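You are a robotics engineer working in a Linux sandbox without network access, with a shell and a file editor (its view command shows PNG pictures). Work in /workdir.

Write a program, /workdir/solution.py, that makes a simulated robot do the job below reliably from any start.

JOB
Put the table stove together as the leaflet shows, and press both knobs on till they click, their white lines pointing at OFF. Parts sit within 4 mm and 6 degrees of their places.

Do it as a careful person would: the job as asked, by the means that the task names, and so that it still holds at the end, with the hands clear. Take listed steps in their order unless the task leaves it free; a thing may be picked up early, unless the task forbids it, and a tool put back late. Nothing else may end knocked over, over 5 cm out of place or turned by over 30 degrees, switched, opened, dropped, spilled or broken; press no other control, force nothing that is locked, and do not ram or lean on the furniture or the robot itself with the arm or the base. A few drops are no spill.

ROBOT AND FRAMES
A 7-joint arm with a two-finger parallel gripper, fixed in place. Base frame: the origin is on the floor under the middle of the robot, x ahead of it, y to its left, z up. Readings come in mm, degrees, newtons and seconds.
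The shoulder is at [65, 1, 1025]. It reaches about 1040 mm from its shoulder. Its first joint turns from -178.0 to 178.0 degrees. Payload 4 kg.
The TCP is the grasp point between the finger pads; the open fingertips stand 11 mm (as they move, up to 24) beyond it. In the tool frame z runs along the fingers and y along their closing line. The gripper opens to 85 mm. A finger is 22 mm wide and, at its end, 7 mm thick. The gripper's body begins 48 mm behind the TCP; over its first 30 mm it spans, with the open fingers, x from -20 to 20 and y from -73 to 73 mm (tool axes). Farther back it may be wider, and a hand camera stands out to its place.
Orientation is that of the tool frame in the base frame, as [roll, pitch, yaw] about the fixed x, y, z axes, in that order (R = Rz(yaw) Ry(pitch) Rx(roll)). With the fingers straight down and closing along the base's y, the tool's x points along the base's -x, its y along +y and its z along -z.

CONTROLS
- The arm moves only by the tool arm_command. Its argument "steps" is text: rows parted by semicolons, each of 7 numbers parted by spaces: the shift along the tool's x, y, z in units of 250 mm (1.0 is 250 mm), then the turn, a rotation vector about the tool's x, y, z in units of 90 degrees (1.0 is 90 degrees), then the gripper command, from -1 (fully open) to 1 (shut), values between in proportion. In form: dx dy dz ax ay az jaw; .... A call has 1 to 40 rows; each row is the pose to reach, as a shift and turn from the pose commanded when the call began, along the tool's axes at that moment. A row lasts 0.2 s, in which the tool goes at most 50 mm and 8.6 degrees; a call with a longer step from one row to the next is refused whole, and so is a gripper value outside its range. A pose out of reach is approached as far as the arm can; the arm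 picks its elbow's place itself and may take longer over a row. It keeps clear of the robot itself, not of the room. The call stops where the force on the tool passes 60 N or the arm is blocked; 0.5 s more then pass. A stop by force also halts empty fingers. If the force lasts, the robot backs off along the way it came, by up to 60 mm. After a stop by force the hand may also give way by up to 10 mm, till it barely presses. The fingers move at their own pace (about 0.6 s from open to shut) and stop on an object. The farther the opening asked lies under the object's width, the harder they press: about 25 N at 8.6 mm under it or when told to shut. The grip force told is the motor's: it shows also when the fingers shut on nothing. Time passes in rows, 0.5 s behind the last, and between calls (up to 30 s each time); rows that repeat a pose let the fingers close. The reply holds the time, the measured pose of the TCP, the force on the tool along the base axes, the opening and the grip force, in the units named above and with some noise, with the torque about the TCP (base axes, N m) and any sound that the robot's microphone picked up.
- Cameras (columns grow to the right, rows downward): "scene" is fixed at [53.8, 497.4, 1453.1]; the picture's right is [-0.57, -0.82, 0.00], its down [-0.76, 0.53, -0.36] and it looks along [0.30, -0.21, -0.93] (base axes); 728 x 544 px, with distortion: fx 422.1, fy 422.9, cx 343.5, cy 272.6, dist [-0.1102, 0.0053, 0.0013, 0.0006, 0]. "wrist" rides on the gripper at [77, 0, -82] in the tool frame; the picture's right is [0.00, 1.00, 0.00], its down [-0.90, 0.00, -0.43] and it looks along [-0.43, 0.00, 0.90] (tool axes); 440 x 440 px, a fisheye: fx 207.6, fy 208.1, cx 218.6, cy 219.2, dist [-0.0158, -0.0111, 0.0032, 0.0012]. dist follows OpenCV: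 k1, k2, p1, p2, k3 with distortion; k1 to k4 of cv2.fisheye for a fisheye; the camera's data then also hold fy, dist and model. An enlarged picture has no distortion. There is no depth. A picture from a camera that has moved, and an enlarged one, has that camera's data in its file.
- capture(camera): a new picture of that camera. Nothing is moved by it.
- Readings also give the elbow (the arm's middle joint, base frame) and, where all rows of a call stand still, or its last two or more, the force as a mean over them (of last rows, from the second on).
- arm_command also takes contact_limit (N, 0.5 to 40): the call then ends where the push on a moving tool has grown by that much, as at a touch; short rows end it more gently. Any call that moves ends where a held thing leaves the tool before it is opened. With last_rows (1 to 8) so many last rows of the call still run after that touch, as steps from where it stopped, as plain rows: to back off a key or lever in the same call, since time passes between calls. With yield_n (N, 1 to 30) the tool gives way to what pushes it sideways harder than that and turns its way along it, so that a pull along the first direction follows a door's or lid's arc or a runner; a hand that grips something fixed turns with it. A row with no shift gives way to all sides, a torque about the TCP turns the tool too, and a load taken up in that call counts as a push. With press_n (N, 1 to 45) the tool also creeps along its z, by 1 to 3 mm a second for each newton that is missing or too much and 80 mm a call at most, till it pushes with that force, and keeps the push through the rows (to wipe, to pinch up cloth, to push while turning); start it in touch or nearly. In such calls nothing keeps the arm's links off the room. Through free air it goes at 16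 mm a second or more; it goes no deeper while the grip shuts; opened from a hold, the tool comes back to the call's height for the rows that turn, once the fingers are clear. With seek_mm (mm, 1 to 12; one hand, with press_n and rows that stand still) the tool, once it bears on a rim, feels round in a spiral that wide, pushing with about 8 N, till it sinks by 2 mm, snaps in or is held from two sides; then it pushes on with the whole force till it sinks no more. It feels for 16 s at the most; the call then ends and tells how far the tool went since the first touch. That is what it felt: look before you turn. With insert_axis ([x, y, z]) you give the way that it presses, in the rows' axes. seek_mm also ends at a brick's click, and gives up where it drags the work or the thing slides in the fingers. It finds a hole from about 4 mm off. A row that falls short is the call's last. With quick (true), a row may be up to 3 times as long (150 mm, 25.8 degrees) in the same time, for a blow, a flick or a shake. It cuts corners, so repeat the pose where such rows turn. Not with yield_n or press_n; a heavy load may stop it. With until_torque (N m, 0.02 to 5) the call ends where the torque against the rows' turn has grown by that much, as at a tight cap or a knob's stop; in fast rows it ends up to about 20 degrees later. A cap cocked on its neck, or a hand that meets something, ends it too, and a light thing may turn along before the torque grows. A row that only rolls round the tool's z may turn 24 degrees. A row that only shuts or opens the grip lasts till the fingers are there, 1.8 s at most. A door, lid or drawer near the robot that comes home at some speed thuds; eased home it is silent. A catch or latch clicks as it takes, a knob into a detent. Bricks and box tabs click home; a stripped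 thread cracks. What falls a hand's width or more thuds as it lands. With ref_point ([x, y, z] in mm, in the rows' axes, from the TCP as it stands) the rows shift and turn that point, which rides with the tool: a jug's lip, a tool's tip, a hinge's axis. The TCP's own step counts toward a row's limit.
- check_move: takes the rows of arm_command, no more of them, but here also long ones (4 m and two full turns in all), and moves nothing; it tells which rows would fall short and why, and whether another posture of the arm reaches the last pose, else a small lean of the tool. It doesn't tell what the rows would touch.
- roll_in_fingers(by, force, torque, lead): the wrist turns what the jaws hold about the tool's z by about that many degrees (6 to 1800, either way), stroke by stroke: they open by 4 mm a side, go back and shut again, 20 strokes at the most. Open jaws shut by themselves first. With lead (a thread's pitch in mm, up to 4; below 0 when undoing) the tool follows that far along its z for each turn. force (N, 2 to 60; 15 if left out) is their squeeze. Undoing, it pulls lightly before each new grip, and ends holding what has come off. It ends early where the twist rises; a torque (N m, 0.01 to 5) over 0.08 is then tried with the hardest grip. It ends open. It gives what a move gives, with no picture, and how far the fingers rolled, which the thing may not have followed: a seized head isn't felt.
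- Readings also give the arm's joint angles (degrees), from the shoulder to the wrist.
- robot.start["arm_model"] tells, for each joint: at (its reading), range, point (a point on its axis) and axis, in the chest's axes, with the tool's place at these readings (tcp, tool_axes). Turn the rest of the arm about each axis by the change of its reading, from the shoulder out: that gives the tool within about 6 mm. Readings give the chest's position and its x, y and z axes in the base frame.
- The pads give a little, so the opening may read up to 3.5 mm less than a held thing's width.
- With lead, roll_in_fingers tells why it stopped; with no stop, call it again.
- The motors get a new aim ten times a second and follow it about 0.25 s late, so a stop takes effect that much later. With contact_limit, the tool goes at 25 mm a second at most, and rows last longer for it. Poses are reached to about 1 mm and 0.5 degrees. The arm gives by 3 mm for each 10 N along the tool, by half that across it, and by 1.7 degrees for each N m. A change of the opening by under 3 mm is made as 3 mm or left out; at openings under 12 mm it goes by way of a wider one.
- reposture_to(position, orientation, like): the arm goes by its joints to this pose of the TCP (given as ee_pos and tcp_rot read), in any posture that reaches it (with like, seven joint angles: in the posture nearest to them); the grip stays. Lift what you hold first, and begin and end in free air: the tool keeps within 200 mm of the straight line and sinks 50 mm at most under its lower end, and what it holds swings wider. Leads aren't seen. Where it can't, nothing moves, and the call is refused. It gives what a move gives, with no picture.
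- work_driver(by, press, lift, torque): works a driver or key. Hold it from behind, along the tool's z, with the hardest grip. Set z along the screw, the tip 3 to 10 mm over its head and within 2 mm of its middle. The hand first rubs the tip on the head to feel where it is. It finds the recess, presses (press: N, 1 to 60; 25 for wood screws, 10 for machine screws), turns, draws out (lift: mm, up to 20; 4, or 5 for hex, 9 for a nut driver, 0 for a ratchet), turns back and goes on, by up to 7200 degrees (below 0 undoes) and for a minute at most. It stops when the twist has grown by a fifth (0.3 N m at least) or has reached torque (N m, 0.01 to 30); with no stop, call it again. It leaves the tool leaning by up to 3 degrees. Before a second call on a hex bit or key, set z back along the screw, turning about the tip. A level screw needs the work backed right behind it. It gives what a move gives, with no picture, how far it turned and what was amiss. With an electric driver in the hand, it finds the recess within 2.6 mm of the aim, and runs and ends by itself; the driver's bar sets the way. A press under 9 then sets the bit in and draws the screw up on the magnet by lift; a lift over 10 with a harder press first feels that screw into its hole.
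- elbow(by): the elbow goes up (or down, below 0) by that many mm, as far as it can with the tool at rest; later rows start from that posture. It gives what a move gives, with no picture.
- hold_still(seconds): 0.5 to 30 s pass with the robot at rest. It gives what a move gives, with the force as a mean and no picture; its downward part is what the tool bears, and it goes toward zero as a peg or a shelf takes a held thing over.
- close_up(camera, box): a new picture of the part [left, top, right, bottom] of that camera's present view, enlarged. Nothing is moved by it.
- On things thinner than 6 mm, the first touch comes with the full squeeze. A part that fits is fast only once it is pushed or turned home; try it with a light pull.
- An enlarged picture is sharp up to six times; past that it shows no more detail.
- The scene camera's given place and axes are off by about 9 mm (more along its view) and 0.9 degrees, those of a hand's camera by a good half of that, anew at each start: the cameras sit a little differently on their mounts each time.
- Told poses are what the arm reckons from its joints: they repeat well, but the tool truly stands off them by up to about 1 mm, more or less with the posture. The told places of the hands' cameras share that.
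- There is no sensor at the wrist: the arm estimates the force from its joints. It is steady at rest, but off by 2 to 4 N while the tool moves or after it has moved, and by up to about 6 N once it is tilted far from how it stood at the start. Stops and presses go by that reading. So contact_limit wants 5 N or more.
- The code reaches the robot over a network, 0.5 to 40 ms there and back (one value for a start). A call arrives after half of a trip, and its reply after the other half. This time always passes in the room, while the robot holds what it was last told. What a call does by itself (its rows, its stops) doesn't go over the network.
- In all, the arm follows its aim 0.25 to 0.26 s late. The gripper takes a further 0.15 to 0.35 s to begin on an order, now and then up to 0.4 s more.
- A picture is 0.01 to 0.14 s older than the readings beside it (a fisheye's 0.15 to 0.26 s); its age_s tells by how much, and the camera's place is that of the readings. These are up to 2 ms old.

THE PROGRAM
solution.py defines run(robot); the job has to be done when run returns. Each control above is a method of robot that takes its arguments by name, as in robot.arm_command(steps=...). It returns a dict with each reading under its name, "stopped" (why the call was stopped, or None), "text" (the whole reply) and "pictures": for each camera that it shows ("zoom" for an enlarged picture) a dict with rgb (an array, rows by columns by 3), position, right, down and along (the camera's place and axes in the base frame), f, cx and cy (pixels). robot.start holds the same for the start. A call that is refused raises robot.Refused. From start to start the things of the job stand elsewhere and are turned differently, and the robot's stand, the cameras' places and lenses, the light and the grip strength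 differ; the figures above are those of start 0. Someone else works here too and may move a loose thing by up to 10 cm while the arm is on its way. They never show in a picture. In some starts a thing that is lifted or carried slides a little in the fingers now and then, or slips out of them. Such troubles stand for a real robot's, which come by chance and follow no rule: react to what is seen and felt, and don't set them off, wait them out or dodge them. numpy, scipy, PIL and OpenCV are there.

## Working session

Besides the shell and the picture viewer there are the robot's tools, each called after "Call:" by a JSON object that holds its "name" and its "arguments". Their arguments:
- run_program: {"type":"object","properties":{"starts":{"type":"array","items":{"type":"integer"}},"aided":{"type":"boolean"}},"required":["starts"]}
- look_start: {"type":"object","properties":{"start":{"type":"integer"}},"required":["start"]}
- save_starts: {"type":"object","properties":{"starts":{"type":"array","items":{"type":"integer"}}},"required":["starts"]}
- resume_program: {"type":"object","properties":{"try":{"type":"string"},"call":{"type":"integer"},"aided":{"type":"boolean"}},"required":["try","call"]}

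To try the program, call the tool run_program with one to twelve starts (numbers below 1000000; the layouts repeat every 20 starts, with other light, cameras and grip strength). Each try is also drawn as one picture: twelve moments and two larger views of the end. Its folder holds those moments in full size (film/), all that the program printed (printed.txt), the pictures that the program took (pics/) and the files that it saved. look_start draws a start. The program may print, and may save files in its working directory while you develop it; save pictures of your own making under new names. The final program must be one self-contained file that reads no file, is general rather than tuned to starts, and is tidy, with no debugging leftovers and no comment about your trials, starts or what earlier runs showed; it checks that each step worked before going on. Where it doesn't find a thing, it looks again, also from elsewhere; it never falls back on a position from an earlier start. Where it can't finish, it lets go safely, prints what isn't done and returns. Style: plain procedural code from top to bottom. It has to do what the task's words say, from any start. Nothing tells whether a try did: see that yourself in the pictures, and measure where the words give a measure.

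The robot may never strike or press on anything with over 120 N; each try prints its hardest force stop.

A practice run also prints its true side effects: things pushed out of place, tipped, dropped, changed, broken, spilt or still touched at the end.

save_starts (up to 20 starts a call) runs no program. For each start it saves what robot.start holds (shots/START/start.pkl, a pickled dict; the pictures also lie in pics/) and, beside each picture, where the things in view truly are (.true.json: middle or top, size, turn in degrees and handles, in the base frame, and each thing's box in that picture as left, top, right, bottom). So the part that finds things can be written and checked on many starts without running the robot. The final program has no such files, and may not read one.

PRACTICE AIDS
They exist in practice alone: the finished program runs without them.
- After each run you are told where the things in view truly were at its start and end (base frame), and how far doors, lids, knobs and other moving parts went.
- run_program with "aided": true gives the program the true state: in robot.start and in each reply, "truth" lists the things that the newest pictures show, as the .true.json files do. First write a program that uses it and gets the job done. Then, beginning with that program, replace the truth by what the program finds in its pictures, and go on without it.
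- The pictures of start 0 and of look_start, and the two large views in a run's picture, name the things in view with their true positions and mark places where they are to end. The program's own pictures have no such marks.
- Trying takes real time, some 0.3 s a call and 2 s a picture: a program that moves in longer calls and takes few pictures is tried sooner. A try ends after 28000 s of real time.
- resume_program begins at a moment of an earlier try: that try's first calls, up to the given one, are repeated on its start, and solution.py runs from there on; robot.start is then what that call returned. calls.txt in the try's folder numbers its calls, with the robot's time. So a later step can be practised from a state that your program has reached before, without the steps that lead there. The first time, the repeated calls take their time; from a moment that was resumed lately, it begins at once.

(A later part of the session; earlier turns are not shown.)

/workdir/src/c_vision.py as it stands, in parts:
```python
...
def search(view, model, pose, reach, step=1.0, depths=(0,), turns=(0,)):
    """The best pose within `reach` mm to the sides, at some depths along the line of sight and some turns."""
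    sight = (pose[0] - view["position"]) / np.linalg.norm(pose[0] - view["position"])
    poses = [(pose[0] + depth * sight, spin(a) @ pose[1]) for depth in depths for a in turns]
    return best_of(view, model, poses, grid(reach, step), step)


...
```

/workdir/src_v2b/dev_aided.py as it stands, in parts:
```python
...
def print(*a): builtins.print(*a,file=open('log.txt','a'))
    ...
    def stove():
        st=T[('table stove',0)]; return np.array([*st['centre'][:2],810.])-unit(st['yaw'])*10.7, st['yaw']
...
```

Call:
{"name": "run_program", "arguments": {"starts": [112,113,114,115,116,117,118,119,120,121,122,123]}}

```text
start 112: the program ran to its end; ended at 526 s after 448 calls; force stops 0; side effects: none; picture: runs/025_start112/film.png
truly, at the start (base frame, mm): table stove middle [498.0, 456.0, 782.0], turned -49.0 degrees; drip tray middle [56.0, 621.0, 746.0], turned -34.0 degrees; large burner cup middle [138.0, 499.0, 756.0], turned -47.0 degrees; large burner head middle [205.0, 414.0, 749.0], turned -39.0 degrees; pan support middle [241.0, 772.0, 772.0], turned 70.0 degrees; drip tray middle [694.0, 52.0, 746.0], turned 137.0 degrees; small burner cup middle [516.0, 137.0, 756.0], turned -40.0 degrees; small burner head middle [455.0, 195.0, 749.0], turned 175.0 degrees; pan support middle [829.0, 239.0, 772.0], turned 129.0 degrees; simmer cap middle [261.0, 361.0, 749.0], turned 67.0 degrees; stove knob middle [334.0, 338.0, 753.0], turned 15.0 degrees; stove knob middle [361.0, 239.0, 753.0], turned -71.0 degrees
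truly, at the end (base frame, mm): table stove middle [499.0, 456.0, 782.0], turned -49.0 degrees; drip tray middle [426.0, 585.0, 816.0], turned -62.0 degrees; large burner cup middle [426.0, 585.0, 828.0], turned -74.0 degrees; large burner head middle [426.0, 585.0, 847.0], turned -51.0 degrees; pan support middle [426.0, 586.0, 842.0], turned 41.0 degrees; drip tray middle [603.0, 381.0, 816.0], turned 146.0 degrees; small burner cup middle [602.0, 381.0, 828.0], turned -31.0 degrees; small burner head middle [602.0, 381.0, 847.0], turned -175.0 degrees; pan support middle [602.0, 382.0, 842.0], turned 131.0 degrees; simmer cap middle [426.0, 585.0, 858.0], turned 69.0 degrees; stove knob middle [390.0, 436.0, 824.0], turned -49.0 degrees; stove knob middle [449.0, 368.0, 824.0], turned -50.0 degrees; stove leaflet middle [723.0, 645.0, 873.0], turned -38.0 degrees
The stove is put together, with both knobs at OFF.

start 113: the program ran to its end; ended at 545 s after 473 calls; force stops 0; side effects: none; picture: runs/025_start113/film.png
truly, at the start (base frame, mm): table stove middle [512.0, 482.0, 782.0], turned -42.0 degrees; drip tray middle [59.0, 645.0, 746.0], turned -82.0 degrees; large burner cup middle [166.0, 502.0, 756.0], turned -42.0 degrees; large burner head middle [240.0, 442.0, 749.0], turned -121.0 degrees; pan support middle [305.0, 848.0, 772.0], turned 22.0 degrees; drip tray middle [731.0, 87.0, 746.0], turned 104.0 degrees; small burner cup middle [525.0, 169.0, 756.0], turned -57.0 degrees; small burner head middle [464.0, 238.0, 749.0], turned 156.0 degrees; pan support middle [895.0, 242.0, 772.0], turned 162.0 degrees; simmer cap middle [286.0, 396.0, 749.0], turned -43.0 degrees; stove knob middle [338.0, 338.0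, 753.0], turned -36.0 degrees; stove knob middle [415.0, 295.0, 753.0], turned -85.0 degrees
truly, at the end (base frame, mm): table stove middle [512.0, 482.0, 782.0], turned -42.0 degrees; drip tray middle [423.0, 601.0, 816.0], turned -102.0 degrees; large burner cup middle [423.0, 602.0, 828.0], turned -61.0 degrees; large burner head middle [423.0, 602.0, 847.0], turned -156.0 degrees; pan support middle [423.0, 602.0, 842.0], turned 48.0 degrees; drip tray middle [624.0, 423.0, 816.0], turned 139.0 degrees; small burner cup middle [625.0, 422.0, 828.0], turned -67.0 degrees; small burner head middle [625.0, 423.0, 847.0], turned 159.0 degrees; pan support middle [625.0, 423.0, 842.0], turned 138.0 degrees; simmer cap middle [423.0, 602.0, 858.0], turned -47.0 degrees; stove knob middle [407.0, 448.0, 824.0], turned -42.0 degrees; stove knob middle [474.0, 388.0, 824.0], turned -42.0 degrees
The stove is put together, with both knobs at OFF.

start 114: the program ran to its end; ended at 560 s after 466 calls; force stops 0; side effects: none; picture: runs/025_start114/film.png
truly, at the start (base frame, mm): table stove middle [449.0, 584.0, 782.0], turned -44.0 degrees; drip tray middle [-20.0, 711.0, 746.0], turned -119.0 degrees; large burner cup middle [124.0, 550.0, 756.0], turned -142.0 degrees; large burner head middle [245.0, 485.0, 749.0], turned -50.0 degrees; pan support middle [165.0, 872.0, 772.0], turned -115.0 degrees; drip tray middle [710.0, 114.0, 746.0], turned -149.0 degrees; small burner cup middle [498.0, 228.0, 756.0], turned -157.0 degrees; small burner head middle [602.0, 250.0, 749.0], turned -14.0 degrees; pan support middle [886.0, 324.0, 772.0], turned 96.0 degrees; simmer cap middle [93.0, 612.0, 749.0], turned 56.0 degrees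; stove knob middle [377.0, 403.0, 753.0], turned 127.0 degrees; stove knob middle [396.0, 287.0, 753.0], turned 155.0 degrees
truly, at the end (base frame, mm): table stove middle [449.0, 584.0, 782.0], turned -44.0 degrees; drip tray middle [365.0, 705.0, 816.0], turned -143.0 degrees; large burner cup middle [365.0, 706.0, 828.0], turned -153.0 degrees; large burner head middle [364.0, 707.0, 847.0], turned -60.0 degrees; pan support middle [364.0, 706.0, 842.0], turned -134.0 degrees; drip tray middle [560.0, 519.0, 816.0], turned -120.0 degrees; small burner cup middle [560.0, 519.0, 828.0], turned -143.0 degrees; small burner head middle [560.0, 519.0, 847.0], turned 2.0 degrees; pan support middle [560.0, 520.0, 842.0], turned 46.0 degrees; simmer cap middle [364.0, 707.0, 858.0], turned 32.0 degrees; stove knob middle [343.0, 553.0, 824.0], turned -44.0 degrees; stove knob middle [408.0, 491.0, 824.0], turned -44.0 degrees
The stove is put together, with both knobs at OFF.

start 115: the program ran to its end; ended at 543 s after 461 calls; force stops 0; side effects: none; picture: runs/025_start115/film.png
truly, at the start (base frame, mm): table stove middle [529.0, 460.0, 782.0], turned -43.0 degrees; drip tray middle [92.0, 587.0, 746.0], turned 26.0 degrees; large burner cup middle [206.0, 443.0, 756.0], turned 36.0 degrees; large burner head middle [249.0, 376.0, 749.0], turned -45.0 degrees; pan support middle [297.0, 865.0, 772.0], turned -141.0 degrees; drip tray middle [704.0, 94.0, 746.0], turned 47.0 degrees; small burner cup middle [440.0, 147.0, 756.0], turned -39.0 degrees; small burner head middle [510.0, 184.0, 749.0], turned -68.0 degrees; pan support middle [875.0, 217.0, 772.0], turned -38.0 degrees; simmer cap middle [355.0, 352.0,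 749.0], turned -22.0 degrees; stove knob middle [303.0, 310.0, 753.0], turned -143.0 degrees; stove knob middle [374.0, 228.0, 753.0], turned -70.0 degrees
truly, at the end (base frame, mm): table stove middle [529.0, 460.0, 782.0], turned -43.0 degrees; drip tray middle [443.0, 581.0, 816.0], turned 3.0 degrees; large burner cup middle [443.0, 581.0, 828.0], turned 15.0 degrees; large burner head middle [443.0, 582.0, 847.0], turned -50.0 degrees; pan support middle [443.0, 581.0, 842.0], turned -133.0 degrees; drip tray middle [641.0, 397.0, 816.0], turned 79.0 degrees; small burner cup middle [641.0, 397.0, 828.0], turned -22.0 degrees; small burner head middle [641.0, 397.0, 847.0], turned -51.0 degrees; pan support middle [641.0, 397.0, 842.0], turned -43.0 degrees; simmer cap middle [443.0, 582.0, 858.0], turned -12.0 degrees; stove knob middle [424.0, 428.0, 824.0], turned -43.0 degrees; stove knob middle [489.0, 367.0, 824.0], turned -43.0 degrees; stove leaflet middle [676.0, 692.0, 873.0], turned -48.0 degrees
The stove is put together, with both knobs at OFF.

start 116: the program ran to its end; ended at 551 s after 463 calls; force stops 0; side effects: none; picture: runs/025_start116/film.png
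truly, at the start (base frame, mm): table stove middle [413.0, 507.0, 782.0], turned -52.0 degrees; drip tray middle [-58.0, 679.0, 746.0], turned -157.0 degrees; large burner cup middle [109.0, 475.0, 756.0], turned -178.0 degrees; large burner head middle [175.0, 381.0, 749.0], turned -161.0 degrees; pan support middle [123.0, 804.0, 772.0], turned 33.0 degrees; drip tray middle [691.0, 82.0, 746.0], turned 39.0 degrees; small burner cup middle [383.0, 134.0, 756.0], turned 141.0 degrees; small burner head middle [459.0, 154.0, 749.0], turned 51.0 degrees; pan support middle [800.0, 238.0, 772.0], turned 131.0 degrees; simmer cap middle [400.0, 221.0, 749.0], turned -104.0 degrees; stove knob middle [246.0, 303.0, 753.0], turned -35.0 degrees; stove knob middle [270.0, 224.0, 753.0], turned 49.0 degrees
truly, at the end (base frame, mm): table stove middle [413.0, 507.0, 782.0], turned -52.0 degrees; drip tray middle [348.0, 640.0, 816.0], turned -159.0 degrees; large burner cup middle [348.0, 641.0, 828.0], turned 164.0 degrees; large burner head middle [347.0, 641.0, 847.0], turned -162.0 degrees; pan support middle [347.0, 640.0, 842.0], turned 38.0 degrees; drip tray middle [513.0, 427.0, 816.0], turned 75.0 degrees; small burner cup middle [513.0, 427.0, 828.0], turned 161.0 degrees; small burner head middle [513.0, 427.0, 847.0], turned 56.0 degrees; pan support middle [512.0, 427.0, 842.0], turned -142.0 degrees; simmer cap middle [347.0, 641.0, 858.0], turned -77.0 degrees; stove knob middle [304.0, 493.0, 824.0], turned -52.0 degrees; stove knob middle [359.0, 422.0, 824.0], turned -53.0 degrees; stove leaflet middle [617.0, 731.0, 873.0], turned -44.0 degrees
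The stove is put together, with both knobs at OFF.

start 117: the program ran to its end; ended at 554 s after 474 calls; force stops 0; side effects: none; picture: runs/025_start117/film.png
truly, at the start (base frame, mm): table stove middle [485.0, 368.0, 782.0], turned -44.0 degrees; drip tray middle [94.0, 546.0, 746.0], turned 48.0 degrees; large burner cup middle [141.0, 394.0, 756.0], turned -56.0 degrees; large burner head middle [220.0, 307.0, 749.0], turned -146.0 degrees; pan support middle [265.0, 695.0, 772.0], turned 130.0 degrees; drip tray middle [670.0, 22.0, 746.0], turned 59.0 degrees; small burner cup middle [498.0, 68.0, 756.0], turned -62.0 degrees; small burner head middle [452.0, 129.0, 749.0], turned 149.0 degrees; pan support middle [881.0, 173.0, 772.0], turned -159.0 degrees; simmer cap middle [349.0, 230.0, 749.0], turned -131.0 degrees; stove knob middle [282.0, 253.0, 753.0], turned -127.0 degrees; stove knob middle [357.0, 136.0, 753.0], turned 9.0 degrees
truly, at the end (base frame, mm): table stove middle [485.0, 368.0, 782.0], turned -44.0 degrees; drip tray middle [401.0, 491.0, 816.0], turned 40.0 degrees; large burner cup middle [400.0, 491.0, 828.0], turned -77.0 degrees; large burner head middle [400.0, 491.0, 847.0], turned -152.0 degrees; pan support middle [401.0, 490.0, 842.0], turned 136.0 degrees; drip tray middle [594.0, 303.0, 816.0], turned 88.0 degrees; small burner cup middle [595.0, 303.0, 828.0], turned -48.0 degrees; small burner head middle [595.0, 303.0, 847.0], turned 147.0 degrees; pan support middle [595.0, 303.0, 842.0], turned -134.0 degrees; simmer cap middle [400.0, 491.0, 858.0], turned -107.0 degrees; stove knob middle [378.0, 338.0, 824.0], turned -43.0 degrees; stove knob middle [443.0, 276.0,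 824.0], turned -44.0 degrees
The stove is put together, with both knobs at OFF.

start 118: the program ran to its end; ended at 534 s after 441 calls; force stops 0; side effects: none; picture: runs/025_start118/film.png
truly, at the start (base frame, mm): table stove middle [421.0, 418.0, 782.0], turned -47.0 degrees; drip tray middle [-61.0, 665.0, 746.0], turned 123.0 degrees; large burner cup middle [33.0, 510.0, 756.0], turned -43.0 degrees; large burner head middle [133.0, 408.0, 749.0], turned -37.0 degrees; pan support middle [157.0, 821.0, 772.0], turned 32.0 degrees; drip tray middle [602.0, 11.0, 746.0], turned -57.0 degrees; small burner cup middle [486.0, 87.0, 756.0], turned 43.0 degrees; small burner head middle [382.0, 167.0, 749.0], turned 32.0 degrees; pan support middle [757.0, 184.0, 772.0], turned 122.0 degrees; simmer cap middle [184.0, 338.0, 749.0], turned -44.0 degrees; stove knob middle [244.0, 308.0, 753.0], turned -24.0 degrees; stove knob middle [313.0, 250.0, 753.0], turned -67.0 degrees
truly, at the end (base frame, mm): table stove middle [421.0, 418.0, 782.0], turned -47.0 degrees; drip tray middle [344.0, 545.0, 816.0], turned 128.0 degrees; large burner cup middle [344.0, 545.0, 828.0], turned -68.0 degrees; large burner head middle [344.0, 546.0, 847.0], turned -47.0 degrees; pan support middle [345.0, 545.0, 842.0], turned 43.0 degrees; drip tray middle [527.0, 347.0, 816.0], turned -47.0 degrees; small burner cup middle [527.0, 347.0, 828.0], turned 37.0 degrees; small burner head middle [527.0, 347.0, 847.0], turned 42.0 degrees; pan support middle [526.0, 347.0, 842.0], turned 133.0 degrees; simmer cap middle [344.0, 547.0, 858.0], turned -53.0 degrees; stove knob middle [313.0, 395.0, 824.0], turned -47.0 degrees; stove knob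 middle [374.0, 328.0, 824.0], turned -47.0 degrees; stove leaflet middle [531.0, 678.0, 873.0], turned -46.0 degrees
The stove is put together, with both knobs at OFF.

start 119: the program ran to its end; ended at 535 s after 441 calls; force stops 0; side effects: none; picture: runs/025_start119/film.png
truly, at the start (base frame, mm): table stove middle [462.0, 504.0, 782.0], turned -51.0 degrees; drip tray middle [-36.0, 706.0, 746.0], turned 99.0 degrees; large burner cup middle [96.0, 626.0, 756.0], turned -151.0 degrees; large burner head middle [160.0, 461.0, 749.0], turned -5.0 degrees; pan support middle [179.0, 850.0, 772.0], turned -80.0 degrees; drip tray middle [672.0, 89.0, 746.0], turned 98.0 degrees; small burner cup middle [483.0, 139.0, 756.0], turned -24.0 degrees; small burner head middle [371.0, 207.0, 749.0], turned -174.0 degrees; pan support middle [853.0, 313.0, 772.0], turned 1.0 degrees; simmer cap middle [204.0, 391.0, 749.0], turned -48.0 degrees; stove knob middle [279.0, 349.0, 753.0], turned -57.0 degrees; stove knob middle [329.0, 287.0, 753.0], turned 138.0 degrees
truly, at the end (base frame, mm): table stove middle [462.0, 504.0, 782.0], turned -51.0 degrees; drip tray middle [393.0, 636.0, 816.0], turned 92.0 degrees; large burner cup middle [393.0, 636.0, 828.0], turned -172.0 degrees; large burner head middle [394.0, 636.0, 847.0], turned -26.0 degrees; pan support middle [393.0, 636.0, 842.0], turned -51.0 degrees; drip tray middle [565.0, 427.0, 816.0], turned 115.0 degrees; small burner cup middle [563.0, 427.0, 828.0], turned -8.0 degrees; small burner head middle [563.0, 427.0, 847.0], turned -173.0 degrees; pan support middle [564.0, 427.0, 842.0], turned 39.0 degrees; simmer cap middle [394.0, 637.0, 858.0], turned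 -55.0 degrees; stove knob middle [353.0, 487.0, 824.0], turned -51.0 degrees; stove knob middle [410.0, 417.0, 824.0], turned -51.0 degrees; stove leaflet middle [604.0, 808.0, 873.0], turned -40.0 degrees
The stove is put together, with both knobs at OFF.

start 120: the program ran to its end; ended at 530 s after 454 calls; force stops 0; side effects: none; picture: runs/025_start120/film.png
truly, at the start (base frame, mm): table stove middle [508.0, 479.0, 782.0], turned -46.0 degrees; drip tray middle [117.0, 695.0, 746.0], turned -61.0 degrees; large burner cup middle [173.0, 529.0, 756.0], turned 41.0 degrees; large burner head middle [257.0, 424.0, 749.0], turned -8.0 degrees; pan support middle [256.0, 853.0, 772.0], turned 63.0 degrees; drip tray middle [677.0, 94.0, 746.0], turned 42.0 degrees; small burner cup middle [504.0, 183.0, 756.0], turned 35.0 degrees; small burner head middle [433.0, 224.0, 749.0], turned -37.0 degrees; pan support middle [908.0, 300.0, 772.0], turned 52.0 degrees; simmer cap middle [286.0, 691.0, 749.0], turned -103.0 degrees; stove knob middle [328.0, 349.0, 753.0], turned 32.0 degrees; stove knob middle [393.0, 293.0, 753.0], turned 82.0 degrees
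truly, at the end (base frame, mm): table stove middle [508.0, 479.0, 782.0], turned -46.0 degrees; drip tray middle [428.0, 604.0, 816.0], turned -91.0 degrees; large burner cup middle [427.0, 605.0, 828.0], turned 25.0 degrees; large burner head middle [427.0, 605.0, 847.0], turned -9.0 degrees; pan support middle [427.0, 605.0, 842.0], turned 44.0 degrees; drip tray middle [616.0, 412.0, 816.0], turned 64.0 degrees; small burner cup middle [616.0, 412.0, 828.0], turned 43.0 degrees; small burner head middle [616.0, 412.0, 847.0], turned -29.0 degrees; pan support middle [616.0, 411.0, 842.0], turned 44.0 degrees; simmer cap middle [427.0, 605.0, 858.0], turned -178.0 degrees; stove knob middle [401.0, 453.0, 824.0], turned -45.0 degrees; stove knob middle [464.0, 388.0, 824.0], turned -46.0 degrees; stove leaflet middle [765.0, 670.0, 873.0], turned -48.0 degrees
The stove is put together, with both knobs at OFF.

start 121: the program ran to its end; ended at 619 s after 527 calls; force stops 0; side effects: none; picture: runs/025_start121/film.png
truly, at the start (base frame, mm): table stove middle [423.0, 499.0, 782.0], turned -40.0 degrees; drip tray middle [-18.0, 665.0, 746.0], turned -177.0 degrees; large burner cup middle [71.0, 495.0, 756.0], turned -31.0 degrees; large burner head middle [122.0, 425.0, 749.0], turned -42.0 degrees; pan support middle [190.0, 820.0, 772.0], turned 51.0 degrees; drip tray middle [604.0, 68.0, 746.0], turned 95.0 degrees; small burner cup middle [454.0, 123.0, 756.0], turned -146.0 degrees; small burner head middle [398.0, 235.0, 749.0], turned -29.0 degrees; pan support middle [754.0, 249.0, 772.0], turned -26.0 degrees; simmer cap middle [279.0, 329.0, 749.0], turned -105.0 degrees; stove knob middle [206.0, 382.0, 753.0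], turned -58.0 degrees; stove knob middle [344.0, 288.0, 753.0], turned -70.0 degrees
truly, at the end (base frame, mm): table stove middle [423.0, 499.0, 782.0], turned -40.0 degrees; drip tray middle [329.0, 615.0, 816.0], turned -176.0 degrees; large burner cup middle [330.0, 616.0, 828.0], turned -60.0 degrees; large burner head middle [330.0, 616.0, 847.0], turned -58.0 degrees; pan support middle [328.0, 615.0, 842.0], turned 50.0 degrees; drip tray middle [538.0, 443.0, 816.0], turned 133.0 degrees; small burner cup middle [538.0, 443.0, 828.0], turned -124.0 degrees; small burner head middle [537.0, 444.0, 847.0], turned -44.0 degrees; pan support middle [538.0, 444.0, 842.0], turned -40.0 degrees; simmer cap middle [330.0, 616.0, 858.0], turned -43.0 degrees; stove knob middle [319.0, 462.0, 824.0], turned -40.0 degrees; stove knob middle [389.0, 404.0, 824.0], turned -40.0 degrees; stove leaflet middle [596.0, 758.0, 873.0], turned -47.0 degrees
The stove is put together, with both knobs at OFF.

start 122: the program ran to its end; ended at 711 s after 587 calls; force stops 0; side effects: none; picture: runs/025_start122/film.png
truly, at the start (base frame, mm): table stove middle [455.0, 521.0, 782.0], turned -52.0 degrees; drip tray middle [-27.0, 720.0, 746.0], turned -144.0 degrees; large burner cup middle [82.0, 563.0, 756.0], turned -86.0 degrees; large burner head middle [164.0, 476.0, 749.0], turned -63.0 degrees; pan support middle [214.0, 857.0, 772.0], turned -27.0 degrees; drip tray middle [631.0, 18.0, 746.0], turned -9.0 degrees; small burner cup middle [540.0, 133.0, 756.0], turned 158.0 degrees; small burner head middle [407.0, 263.0, 749.0], turned -45.0 degrees; pan support middle [828.0, 237.0, 772.0], turned 154.0 degrees; simmer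 cap middle [205.0, 413.0, 749.0], turned -61.0 degrees; stove knob middle [259.0, 345.0, 753.0], turned -153.0 degrees; stove knob middle [329.0, 309.0, 753.0], turned -75.0 degrees
truly, at the end (base frame, mm): table stove middle [455.0, 521.0, 782.0], turned -52.0 degrees; drip tray middle [390.0, 655.0, 816.0], turned -148.0 degrees; large burner cup middle [389.0, 655.0, 828.0], turned -105.0 degrees; large burner head middle [390.0, 656.0, 847.0], turned -82.0 degrees; pan support middle [390.0, 656.0, 842.0], turned -53.0 degrees; drip tray middle [554.0, 441.0, 816.0], turned 10.0 degrees; small burner cup middle [554.0, 441.0, 828.0], turned 178.0 degrees; small burner head middle [554.0, 441.0, 847.0], turned -40.0 degrees; pan support middle [554.0, 441.0, 842.0], turned -142.0 degrees; simmer cap middle [390.0, 655.0, 858.0], turned 166.0 degrees; stove knob middle [345.0, 507.0, 824.0], turned -52.0 degrees; stove knob middle [400.0, 436.0, 824.0], turned -52.0 degrees; stove leaflet middle [674.0, 720.0, 873.0], turned -47.0 degrees
The stove is put together, with both knobs at OFF.

start 123: the program ran to its end; ended at 513 s after 448 calls; force stops 0; side effects: none; picture: runs/025_start123/film.png
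truly, at the start (base frame, mm): table stove middle [452.0, 430.0, 782.0], turned -45.0 degrees; drip tray middle [74.0, 676.0, 746.0], turned -147.0 degrees; large burner cup middle [123.0, 487.0, 756.0], turned -61.0 degrees; large burner head middle [190.0, 425.0, 749.0], turned -56.0 degrees; pan support middle [243.0, 811.0, 772.0], turned 88.0 degrees; drip tray middle [674.0, 1.0, 746.0], turned -93.0 degrees; small burner cup middle [493.0, 81.0, 756.0], turned -113.0 degrees; small burner head middle [429.0, 171.0, 749.0], turned -118.0 degrees; pan support middle [895.0, 233.0, 772.0], turned -17.0 degrees; simmer cap middle [329.0, 312.0, 749.0], turned -148.0 degrees; stove knob middle [241.0, 362.0, 753.0], turned -127.0 degrees; stove knob middle [335.0, 228.0, 753.0], turned -20.0 degrees
truly, at the end (base frame, mm): table stove middle [452.0, 430.0, 782.0], turned -45.0 degrees; drip tray middle [371.0, 555.0, 816.0], turned -146.0 degrees; large burner cup middle [371.0, 555.0, 828.0], turned -60.0 degrees; large burner head middle [372.0, 556.0, 847.0], turned -55.0 degrees; pan support middle [371.0, 556.0, 842.0], turned 135.0 degrees; drip tray middle [561.0, 363.0, 816.0], turned -71.0 degrees; small burner cup middle [560.0, 363.0, 828.0], turned -92.0 degrees; small burner head middle [560.0, 362.0, 847.0], turned -112.0 degrees; pan support middle [561.0, 362.0, 842.0], turned -46.0 degrees; simmer cap middle [371.0, 556.0, 858.0], turned -131.0 degrees; stove knob middle [345.0, 404.0, 824.0], turned -46.0 degrees; stove knob middle [408.0, 340.0, 824.0], turned -46.0 degrees
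The stove is put together, with both knobs at OFF.
```

```bash
cd /workdir && cp -r src src_v3 && ./rep.sh 025
```

```text
== runs/025_start112 [448 p103] END 526.1 cpu 33
  repostures 2
  offsets 0.7 0.6 1.0 0.4 0.6 0.7 0.5 0.4 0.9 0.3 0.4
== runs/025_start113 [473 p110] END 545.1 cpu 38
63: [175 p50] take  -> False 
  repostures 2
  hold support p87 [-6.2  0.7  1.5] [-0.3 -4.9 -0.2] 0.76
  offsets 0.9 0.4 0.9 0.4 1.3 1.0 0.5 1.0 0.7 0.3 0.3
== runs/025_start114 [466 p108] END 560.4 cpu 40
  repostures 2
  hold knob p99 [ 2.4 -1.3 -0.2] [ 0.1 -0.2 -0. ] 0.92
  hold knob p106 [ 2.3 -0.6 -0.1] [-0.   0.3  0. ] 0.95
  offsets 1.1 0.8 0.4 0.6 0.9 0.2 0.9 0.7 1.1 0.2 0.1
== runs/025_start115 [461 p108] END 542.8 cpu 36
18: [71 p29] take  -> False 
  repostures 2
  offsets 0.5 1.0 0.3 1.0 1.0 0.7 0.9 0.4 1.3 0.4 0.2
== runs/025_start116 [463 p109] END 550.9 cpu 36
33: [107 p36] take  -> False 
  repostures 2
  hold support p93 [1.2 1.6 0.6] [-0.4 -0.2 -0.1] 0.85
  offsets 0.9 0.2 0.4 0.6 0.1 0.4 0.4 0.4 1.3 0.4 0.7
== runs/025_start117 [474 p110] END 554.0 cpu 37
20:  [81 p30] STOP stopped in row 4: the held thing left the tool; the commanded pose is now the measured one  [ 95.4 544.9 840.3] [ 0.8  0.8 -0.9] 36
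21: [81 p30] set_in_place  -> False 
  repostures 2
  hold knob p101 [1.5 1.1 4.8] [0.  0.8 0. ] 0.94
  hold knob p107 None [-0.2  3.   0.1] 0.92
  offsets 0.8 0.4 0.3 0.2 0.3 0.3 0.6 0.2 0.5 0.1 0.2
== runs/025_start118 [441 p103] END 533.6 cpu 34
  repostures 4
  offsets 0.8 1.1 0.8 1.1 0.3 0.4 0.2 0.9 0.3 0.4 0.4
== runs/025_start119 [441 p103] END 535.4 cpu 34
  repostures 2
  offsets 0.6 0.6 0.5 0.4 0.3 0.6 0.5 0.7 0.9 0.4 0.2
== runs/025_start120 [454 p103] END 529.7 cpu 33
  repostures 2
  offsets 0.3 1.2 0.9 1.4 0.7 0.9 0.5 1.3 0.9 0.2 0.2
== runs/025_start121 [527 p120] END 618.6 cpu 44
35:  [114 p37] STOP stopped in row 5: the held thing left the tool; the commanded pose is now the measured one  [604.8  70.4 849.5] [-1.6 -0.1  0.5] 3
36: [114 p37] set_in_place  -> False 
89:  [244 p63] put_back  -> None 
90: [244 p63] take  -> False 
115:  [306 p76] STOP stopped in row 4: the held thing left the tool; the commanded pose is now the measured one  [397.9 236.7 847.1] [ 0.  -0.3 -0.2] 
116: [306 p76] set_in_place  -> False 
  repostures 2
  offsets 1.1 0.5 0.0 0.4 0.7 0.4 0.1 1.2 0.7 0.4 0.4
== runs/025_start122 [587 p147] END 710.7 cpu 74
110:  [285 p72] STOP stopped in row 5: the held thing left the tool; the commanded pose is now the measured one : thud
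112: [285 p72] set_in_place  -> False 
120:  [304 p84] stands_at  -> False 
130:  [334 p96] stands_at  -> False 
143:  [368 p108] stands_at  -> False 
  repostures 3
  offsets 0.6 0.3 0.5 0.6 1.1 0.5 0.6 1.6 0.4 0.0 0.3
== runs/025_start123 [448 p103] END 513.3 cpu 33
  repostures 2
  offsets 0.3 0.5 0.7 0.7 0.9 1.0 0.5 0.4 0.6 0.3 0.3
```

```bash
cd /workdir && sed -n 80,100p runs/025_start121/log.txt | cut -c1-200; echo; sed -n 104,160p runs/025_start122/log.txt | cut -c1-200; sed -n 58,72p runs/025_start113/log.txt | cut -c1-200
```

```text
  [224 p60] measure (small cup [537.1 444.9 812.8]y-39.6t0.0 8) -> ([537.2 444.5 812.3]y-36.6t0.4 0.97) 
 [224 p60] inspect  -> <small cup [537.2 444.5 812.3]y-36.6t0.4 s0.97> 
[224 p60] fit_part  -> True 
[224 p60] > fit_part (large head (-135.00 29.70) 1)
 [224 p60] plan_grip  -> (80.42 0 66.44) 
 [229 p61] look_around  -> None support[754, 252]0.73 support[189, 823]0.69 cap[278, 331]0.84 small head[400, 236]0.78 large head[121, 429]0.71 knob[343, 291]0.74 knob[205, 384]0.58
 [230 p62] measure (large head [124.7 425.3 740.8]y0.0t0.0 12) -> ([121.3 426.6 740.5]y3.4t0.2 0.98) 
 [230 p62] plan_grip  -> (80.42 0 66.44) 
  [234 p63] measure (large head [121.3 426.6 740.5]y3.4t0.2 4) -> ([121.6 426.4 740.3]y3.4t0.2 0.94) 
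  [244 p63] put_back  -> None 
 [244 p63] take  -> False 
  [249 p65] measure (large head [115.4 427.3 740.8]y0.0t0.0 3) -> ([116.5 426.6 740.8]y1.3t0.0 0.97) 
 [249 p65] look_around  -> None large head[117, 427]1.27 support[754, 252]0.73 support[189, 823]0.69 small head[400, 236]0.78 cap[277, 332]0.81 knob[205, 385]0.75 knob[343, 291]0.74
 [249 p65] plan_grip  -> (80.42 0 66.44) 
 [253 p66] look_around  -> None support[754, 252]0.73 support[189, 823]0.69 small head[400, 236]0.78 cap[277, 332]0.81 large head[116, 428]0.74 knob[343, 291]0.74 knob[204, 383]0.59
 [254 p67] measure (large head [116.5 426.6 740.8]y1.3t0.0 12) -> ([117.  426.7 740.4]y1.3t0.3 0.97) 
 [254 p67] plan_grip  -> (80.42 0 66.44) 
  [258 p68] measure (large head [117.  426.7 740.4]y1.3t0.3 4) -> ([117.2 426.5 740.5]y1.2t0.2 0.94) 
  [269 p69] check_hold  -> True [-0.6 -0.6 25.4] tilt [-0.1  0.3 -0. ] q 0.81 gap 58.9
 [269 p69] take  -> True 
  [273 p70] check_hold  -> True [-0.9 -0.6 25.2] tilt [-0.1 -0.6  0. ] q 0.78 gap 58.9

 [269 p69] look_around  -> None support[214, 859]0.77 support[827, 238]0.71 cap[204, 414]0.82 knob[258, 347]0.73 knob[330, 310]0.70
 [270 p70] measure (cap [204.1 414.  740.1]y0.0t0.0 12) -> ([204.6 413.1 739.6]y0.0t0.1 0.98) 
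 [270 p70] plan_grip  -> (67.48 12 63.35) 
  [274 p71] measure (cap [204.6 413.1 739.6]y0.0t0.1 4) -> ([204.7 413.  740.1]y0.0t0.2 0.98) 
  [283 p72] check_hold  -> True [-2.7 -0.7 34.6] tilt [-0.2 -0.2 -0. ] q 1.00 gap 27.7
 [283 p72] take  -> True 
  [285 p72] STOP stopped in row 5: the held thing left the tool; the commanded pose is now the measured one : thud
stopped in row 5: the held thing left the tool; the c [278.6 500.5 907. ] [ 0.9  0.1 -1.4] 0.0
 [285 p72] set_in_place  -> False 
  [291 p74] measure (cap [135.8 560.1 740.1]y0.0t0.0 3) -> ([135.8 558.6 740.1]y0.0t0.0 0.00) 
  [292 p75] measure (cap [321.8 319.1 740.1]y0.0t0.0 3) -> ([322.9 317.6 740.1]y0.0t0.0 0.30) 
  [293 p76] measure (cap [255.3 354.1 740.1]y0.0t0.0 3) -> ([253.1 350.8 740.1]y0.0t0.0 0.00) 
 [293 p76] look_around  -> None support[214, 859]0.77 support[827, 238]0.71 knob[259, 347]0.74 knob[329, 311]0.62
  [300 p83] fit_lying (cap [278.6 500.5 740.1]) -> ([291.5 494.4 754.2]y24.2t94.3 0.25) 
  [300 p83] fit_lying (cap [137.2 558.5 740.1]) -> ([134.  560.4 746.8]y-170.9t178.7 0.95) 
  [304 p84] fit_lying (cap [137.2 558.5 740.1]) -> ([133.8 560.3 746.7]y-177.4t179.9 0.95) 
  [304 p84] stands_at  -> False 
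 [304 p84] find_fallen (cap) -> [133.8 560.3 746.7]y-177.4t179.9 
  [304 p84] plan_turn  -> ([133.5 566.5 767.8]y92.6t158.0 [447.4 529.8 824.3]y143.8t92.1) 
 [316 p84] turn_up  -> [448.7 530.7 824.8] [47.9, 46.0, -7.5, 124.5, -1.5, -56.7, 6.2]
  [321 p86] measure (cap [267.  354.9 740.1]y0.0t0.0 3) -> ([268.2 354.7 740.1]y0.0t0.0 0.00) 
  [322 p87] measure (cap [447.5 531.9 810.1]y0.0t0.0 3) -> ([447.6 531.3 810.1]y0.0t0.0 0.56) 
  [323 p88] measure (cap [331.  321.4 740.1]y0.0t0.0 3) -> ([327.8 319.1 740.1]y0.0t0.0 0.00) 
 [323 p88] look_around  -> None support[214, 859]0.77 support[827, 238]0.71 knob[257, 347]0.65 knob[329, 311]0.62
  [330 p95] fit_lying (cap [448.7 530.7 810.1]) -> ([448.5 532.3 824.3]y55.6t63.1 0.96) 
  [334 p96] fit_lying (cap [448.7 530.7 810.1]) -> ([448.2 531.8 823.9]y163.1t91.9 0.98) 
  [334 p96] stands_at  -> False 
 [334 p96] find_fallen (cap) -> [448.2 531.8 823.9]y163.1t91.9 
  [334 p96] plan_turn  -> ([448.2 531.8 840.4]y53.2t180.0 [447.4 529.8 824.4]y64.0t58.9) 
 [348 p96] turn_up  -> [447.8 530.1 823.5] [77.4, 39.9, 37.6, 97.5, -61.8, 26.2, 51.5]
  [353 p98] measure (cap [266.8 354.7 740.1]y0.0t0.0 3) -> ([268.  356.7 740.1]y0.0t0.0 0.00) 
  [354 p99] measure (cap [445.8 529.7 810.1]y0.0t0.0 3) -> ([445.9 529.3 810.1]y0.0t0.0 0.44) 
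  [355 p100] measure (cap [330.3 322.2 740.1]y0.0t0.0 3) -> ([328.1 319.6 740.1]y0.0t0.0 0.00) 
 [355 p100] look_around  -> None support[214, 859]0.77 support[827, 238]0.71 knob[260, 347]0.66 knob[331, 312]0.57
  [362 p107] fit_lying (cap [447.8 530.1 810.1]) -> ([448.2 531.6 824.1]y70.8t56.4 0.98) 
  [362 p107] > regain_posture 
   [364 p107] move_by_joints ([ 350.   455.7 1016.4]) -> None [52.8, 27.0, -10.7, 78.2, 9.7, 66.4, -27.6]
  [364 p107] regain_posture  -> None 
  [368 p108] fit_lying (cap [447.8 530.1 810.1]) -> ([448.1 531.5 823.8]y58.8t57.8 0.98) 
  [368 p108] stands_at  -> False 
 [368 p108] find_fallen (cap) -> [448.1 531.5 823.8]y58.8t57.8 
  [368 p108] plan_turn  -> ([448.1 531.5 840.3]y55.1t180.0 [447.4 529.8 822.6]y55.8t3.1) 
 [383 p108] turn_up  -> [447.8 530.3 823.1] [61.2, 38.6, 11.1, 117.9, 10.2, -31.9, -13.3]
  [388 p110] measure (cap [447.5 529.6 810.1]y0.0t0.0 3) -> ([447.5 529.7 810.1]y0.0t0.0 0.92) 
  [389 p111] measure (cap [267.5 355.6 740.1]y0.0t0.0 3) -> ([267.9 355.7 740.1]y0.0t0.0 0.00) 
  [390 p112] measure (cap [330.  322.1 740.1]y0.0t0.0 3) -> ([328.2 319.3 740.1]y0.0t0.0 0.00) 
 [390 p112] look_around  -> None cap[447, 530]1.22 support[214, 859]0.77 support[827, 238]0.71 knob[260, 347]0.62 knob[330, 311]0.57
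 [390 p112] plan_grip  -> (52.48 12 63.35) 
 [394 p113] look_around  -> None support[214, 859]0.77 support[827, 238]0.71 knob[260, 347]0.62 knob[330, 311]0.57
 [395 p114] measure (cap [447.5 529.7 810.1]y0.0t0.0 12) -> ([447.2 529.4 809.8]y0.0t0.2 0.92) 
 [395 p114] plan_grip  -> (52.48 12 63.35) 
  [399 p115] measure (cap [447.2 529.4 809.8]y0.0t0.2 4) -> ([447.  529.6 809.9]y-2.0t0.1 0.98) 
  [410 p116] check_hold  -> True [-2.3 -0.9 34.4] tilt [-0.1 -0.2 -0. ] q 1.00 gap 27.7
 [410 p116] take  -> True 
  [414 p117] check_hold  -> True [-2.1 -0.7 34.4] tilt [0. 0. 0.] q 0.96 gap 27.7
  [415 p118] measure (large head [388.8 655.  838.1]y-52.5t0.0 6) -> ([389.5 655.4 838.2]y-47.4t0.0 0.99) 
  [421 p118] lower  -> -0.02 [388.9 655.  849.1] F[ 0.2 -0.4  1.1]
 [164 p47] plan_grip  -> (18.52 6 36.81) 
 [169 p48] look_around  -> None support[896, 244]0.72 support[306, 851]0.68 large head[242, 442]0.76 cap[287, 398]0.81 knob[340, 340]0.77 small head[468, 239]0.75 knob[417, 299]0.72 small cup[527, 170
 [170 p49] measure (small cup [525.8 170.6 739.4]y0.0t0.0 12) -> ([526.4 169.3 739.6]y-0.0t0.2 0.97) 
 [170 p49] plan_grip  -> (18.52 6 36.81) 
  [174 p50] measure (small cup [526.4 169.3 739.6]y-0.0t0.2 4) -> ([525.4 168.5 736.9]y2.0t0.2 0.00) 
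 [175 p50] take  -> False 
  [180 p52] measure (small cup [564.9 214.  739.4]y0.0t0.0 3) -> ([564.2 212.5 739.4]y0.0t0.0 0.93) 
  [181 p53] measure (small cup [426.9 285.  739.4]y0.0t0.0 3) -> ([423.5 281.8 739.4]y0.0t0.0 0.35) 
  [182 p54] measure (small cup [354.9 321.5 739.4]y0.0t0.0 3) -> ([353.4 320.1 739.4]y0.0t0.0 0.33) 
 [182 p54] look_around  -> None small cup[564, 212]1.23 support[896, 244]0.72 support[306, 851]0.68 large head[242, 442]0.76 small head[465, 240]0.78 cap[287, 398]0.81 knob[340, 340]0.77 knob[416, 299
 [182 p54] plan_grip  -> (48.52 6 36.81) 
 [186 p55] look_around  -> None support[896, 244]0.72 support[306, 851]0.68 large head[242, 442]0.76 small head[465, 240]0.78 cap[287, 398]0.81 knob[340, 340]0.77 small cup[564, 213]0.68 knob[416, 299
 [187 p56] measure (small cup [564.2 212.5 739.4]y0.0t0.0 12) -> ([564.4 211.7 738.6]y0.0t0.2 1.00) 
 [187 p56] plan_grip  -> (48.52 6 36.81) 
  [191 p57] measure (small cup [564.4 211.7 738.6]y0.0t0.2 4) -> ([564.5 212.  738.9]y2.0t0.4 0.98) 
```

View /workdir/runs/025_start122/film.png

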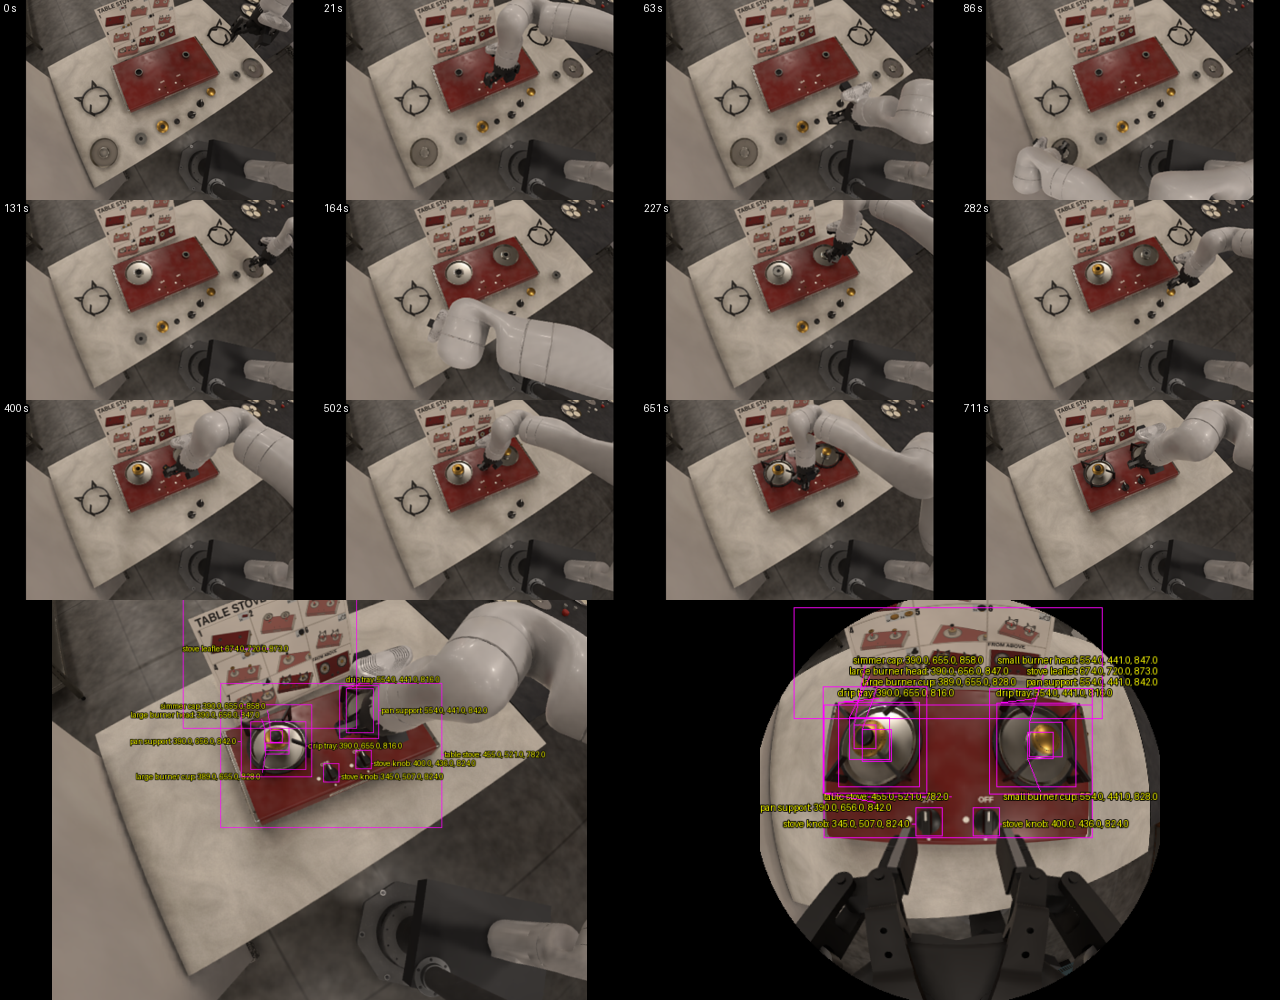

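```bash
cd /workdir && python3 - <<'P'
import glob,re,numpy as np
n=0
for d in sorted(glob.glob('runs/0[012]*_start*')):
    try: L=open(d+'/log.txt').read().split('\n')
    except: continue
    if d[5:8] in ('015','016','018','019','020','021','022','023','024'): continue
    n+=1; kind=src=None; stove=None
    for i,l in enumerate(L):
        m=re.search(r'> fit_part \((.*?) \(',l)
        if m: kind=m.group(1)
        m=re.search(r'calibrate .*?True \[(.*?)\]y([-\d.]+)',l)
        if m: stove=np.array(m.group(1).split(),float),float(m.group(2))
        m=re.search(r'measure \(.*? 4\) -> \(\[(.*?)\]',l)
        if m: src=np.array(m.group(1).split(),float)
        if 'STOP' in l and 'left the tool' in l:
            t=l+' '+L[i+1]; m=re.search(r'\[\s*([-\d.]+)\s+([-\d.]+)\s+([\d.]+)\s*\]',t[t.index('left the tool'):])
            p=np.array(m.groups(),float)
            a=np.radians(stove[1]+90); u=np.array([np.cos(a),np.sin(a)]); u*=np.sign(u@stove[0][:2]); r=np.array([u[1],-u[0]])
            print(d[5:],kind,'from src',(p-src).round(),'local',round((p-stove[0])[:2]@r),round((p-stove[0])[:2]@u),'thud' in t)
        if 'put_back' in l: print('   ',d[5:],kind,'put_back')
print(n)
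P
```

```text
    011_start24 tray put_back
    011_start24 tray put_back
    011_start24 tray put_back
    011_start24 tray put_back
    011_start24 tray put_back
    011_start24 tray put_back
    011_start24 tray put_back
    011_start34 support put_back
    011_start34 support put_back
    011_start34 support put_back
    011_start34 support put_back
    011_start34 support put_back
    013_start54 knob put_back
014_start35 tray from src [-0. -1. 93.] local 389 -150 False
014_start35 large cup from src [-0. -2. 56.] local -213 -234 False
    014_start35 large cup put_back
014_start35 large head from src [ -1.  -1. 114.] local -137 -254 False
    017_start102 tray put_back
017_start106 large head from src [ -2.  -2. 148.] local -43 -220 False
017_start109 small head from src [ -7.  -7. 112.] local 336 68 False
017_start110 small head from src [ -1.  -0. 149.] local 153 -221 True
017_start110 cap from src [  1.   1. 152.] local -91 -201 False
025_start117 tray from src [  0.  -1. 101.] local -393 -143 False
025_start121 tray from src [  0.   1. 110.] local 426 -216 False
    025_start121 large head put_back
025_start121 small head from src [  0.   0. 107.] local 160 -219 False
025_start122 cap from src [ 74.  88. 167.] local -80 -152 True
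59
```

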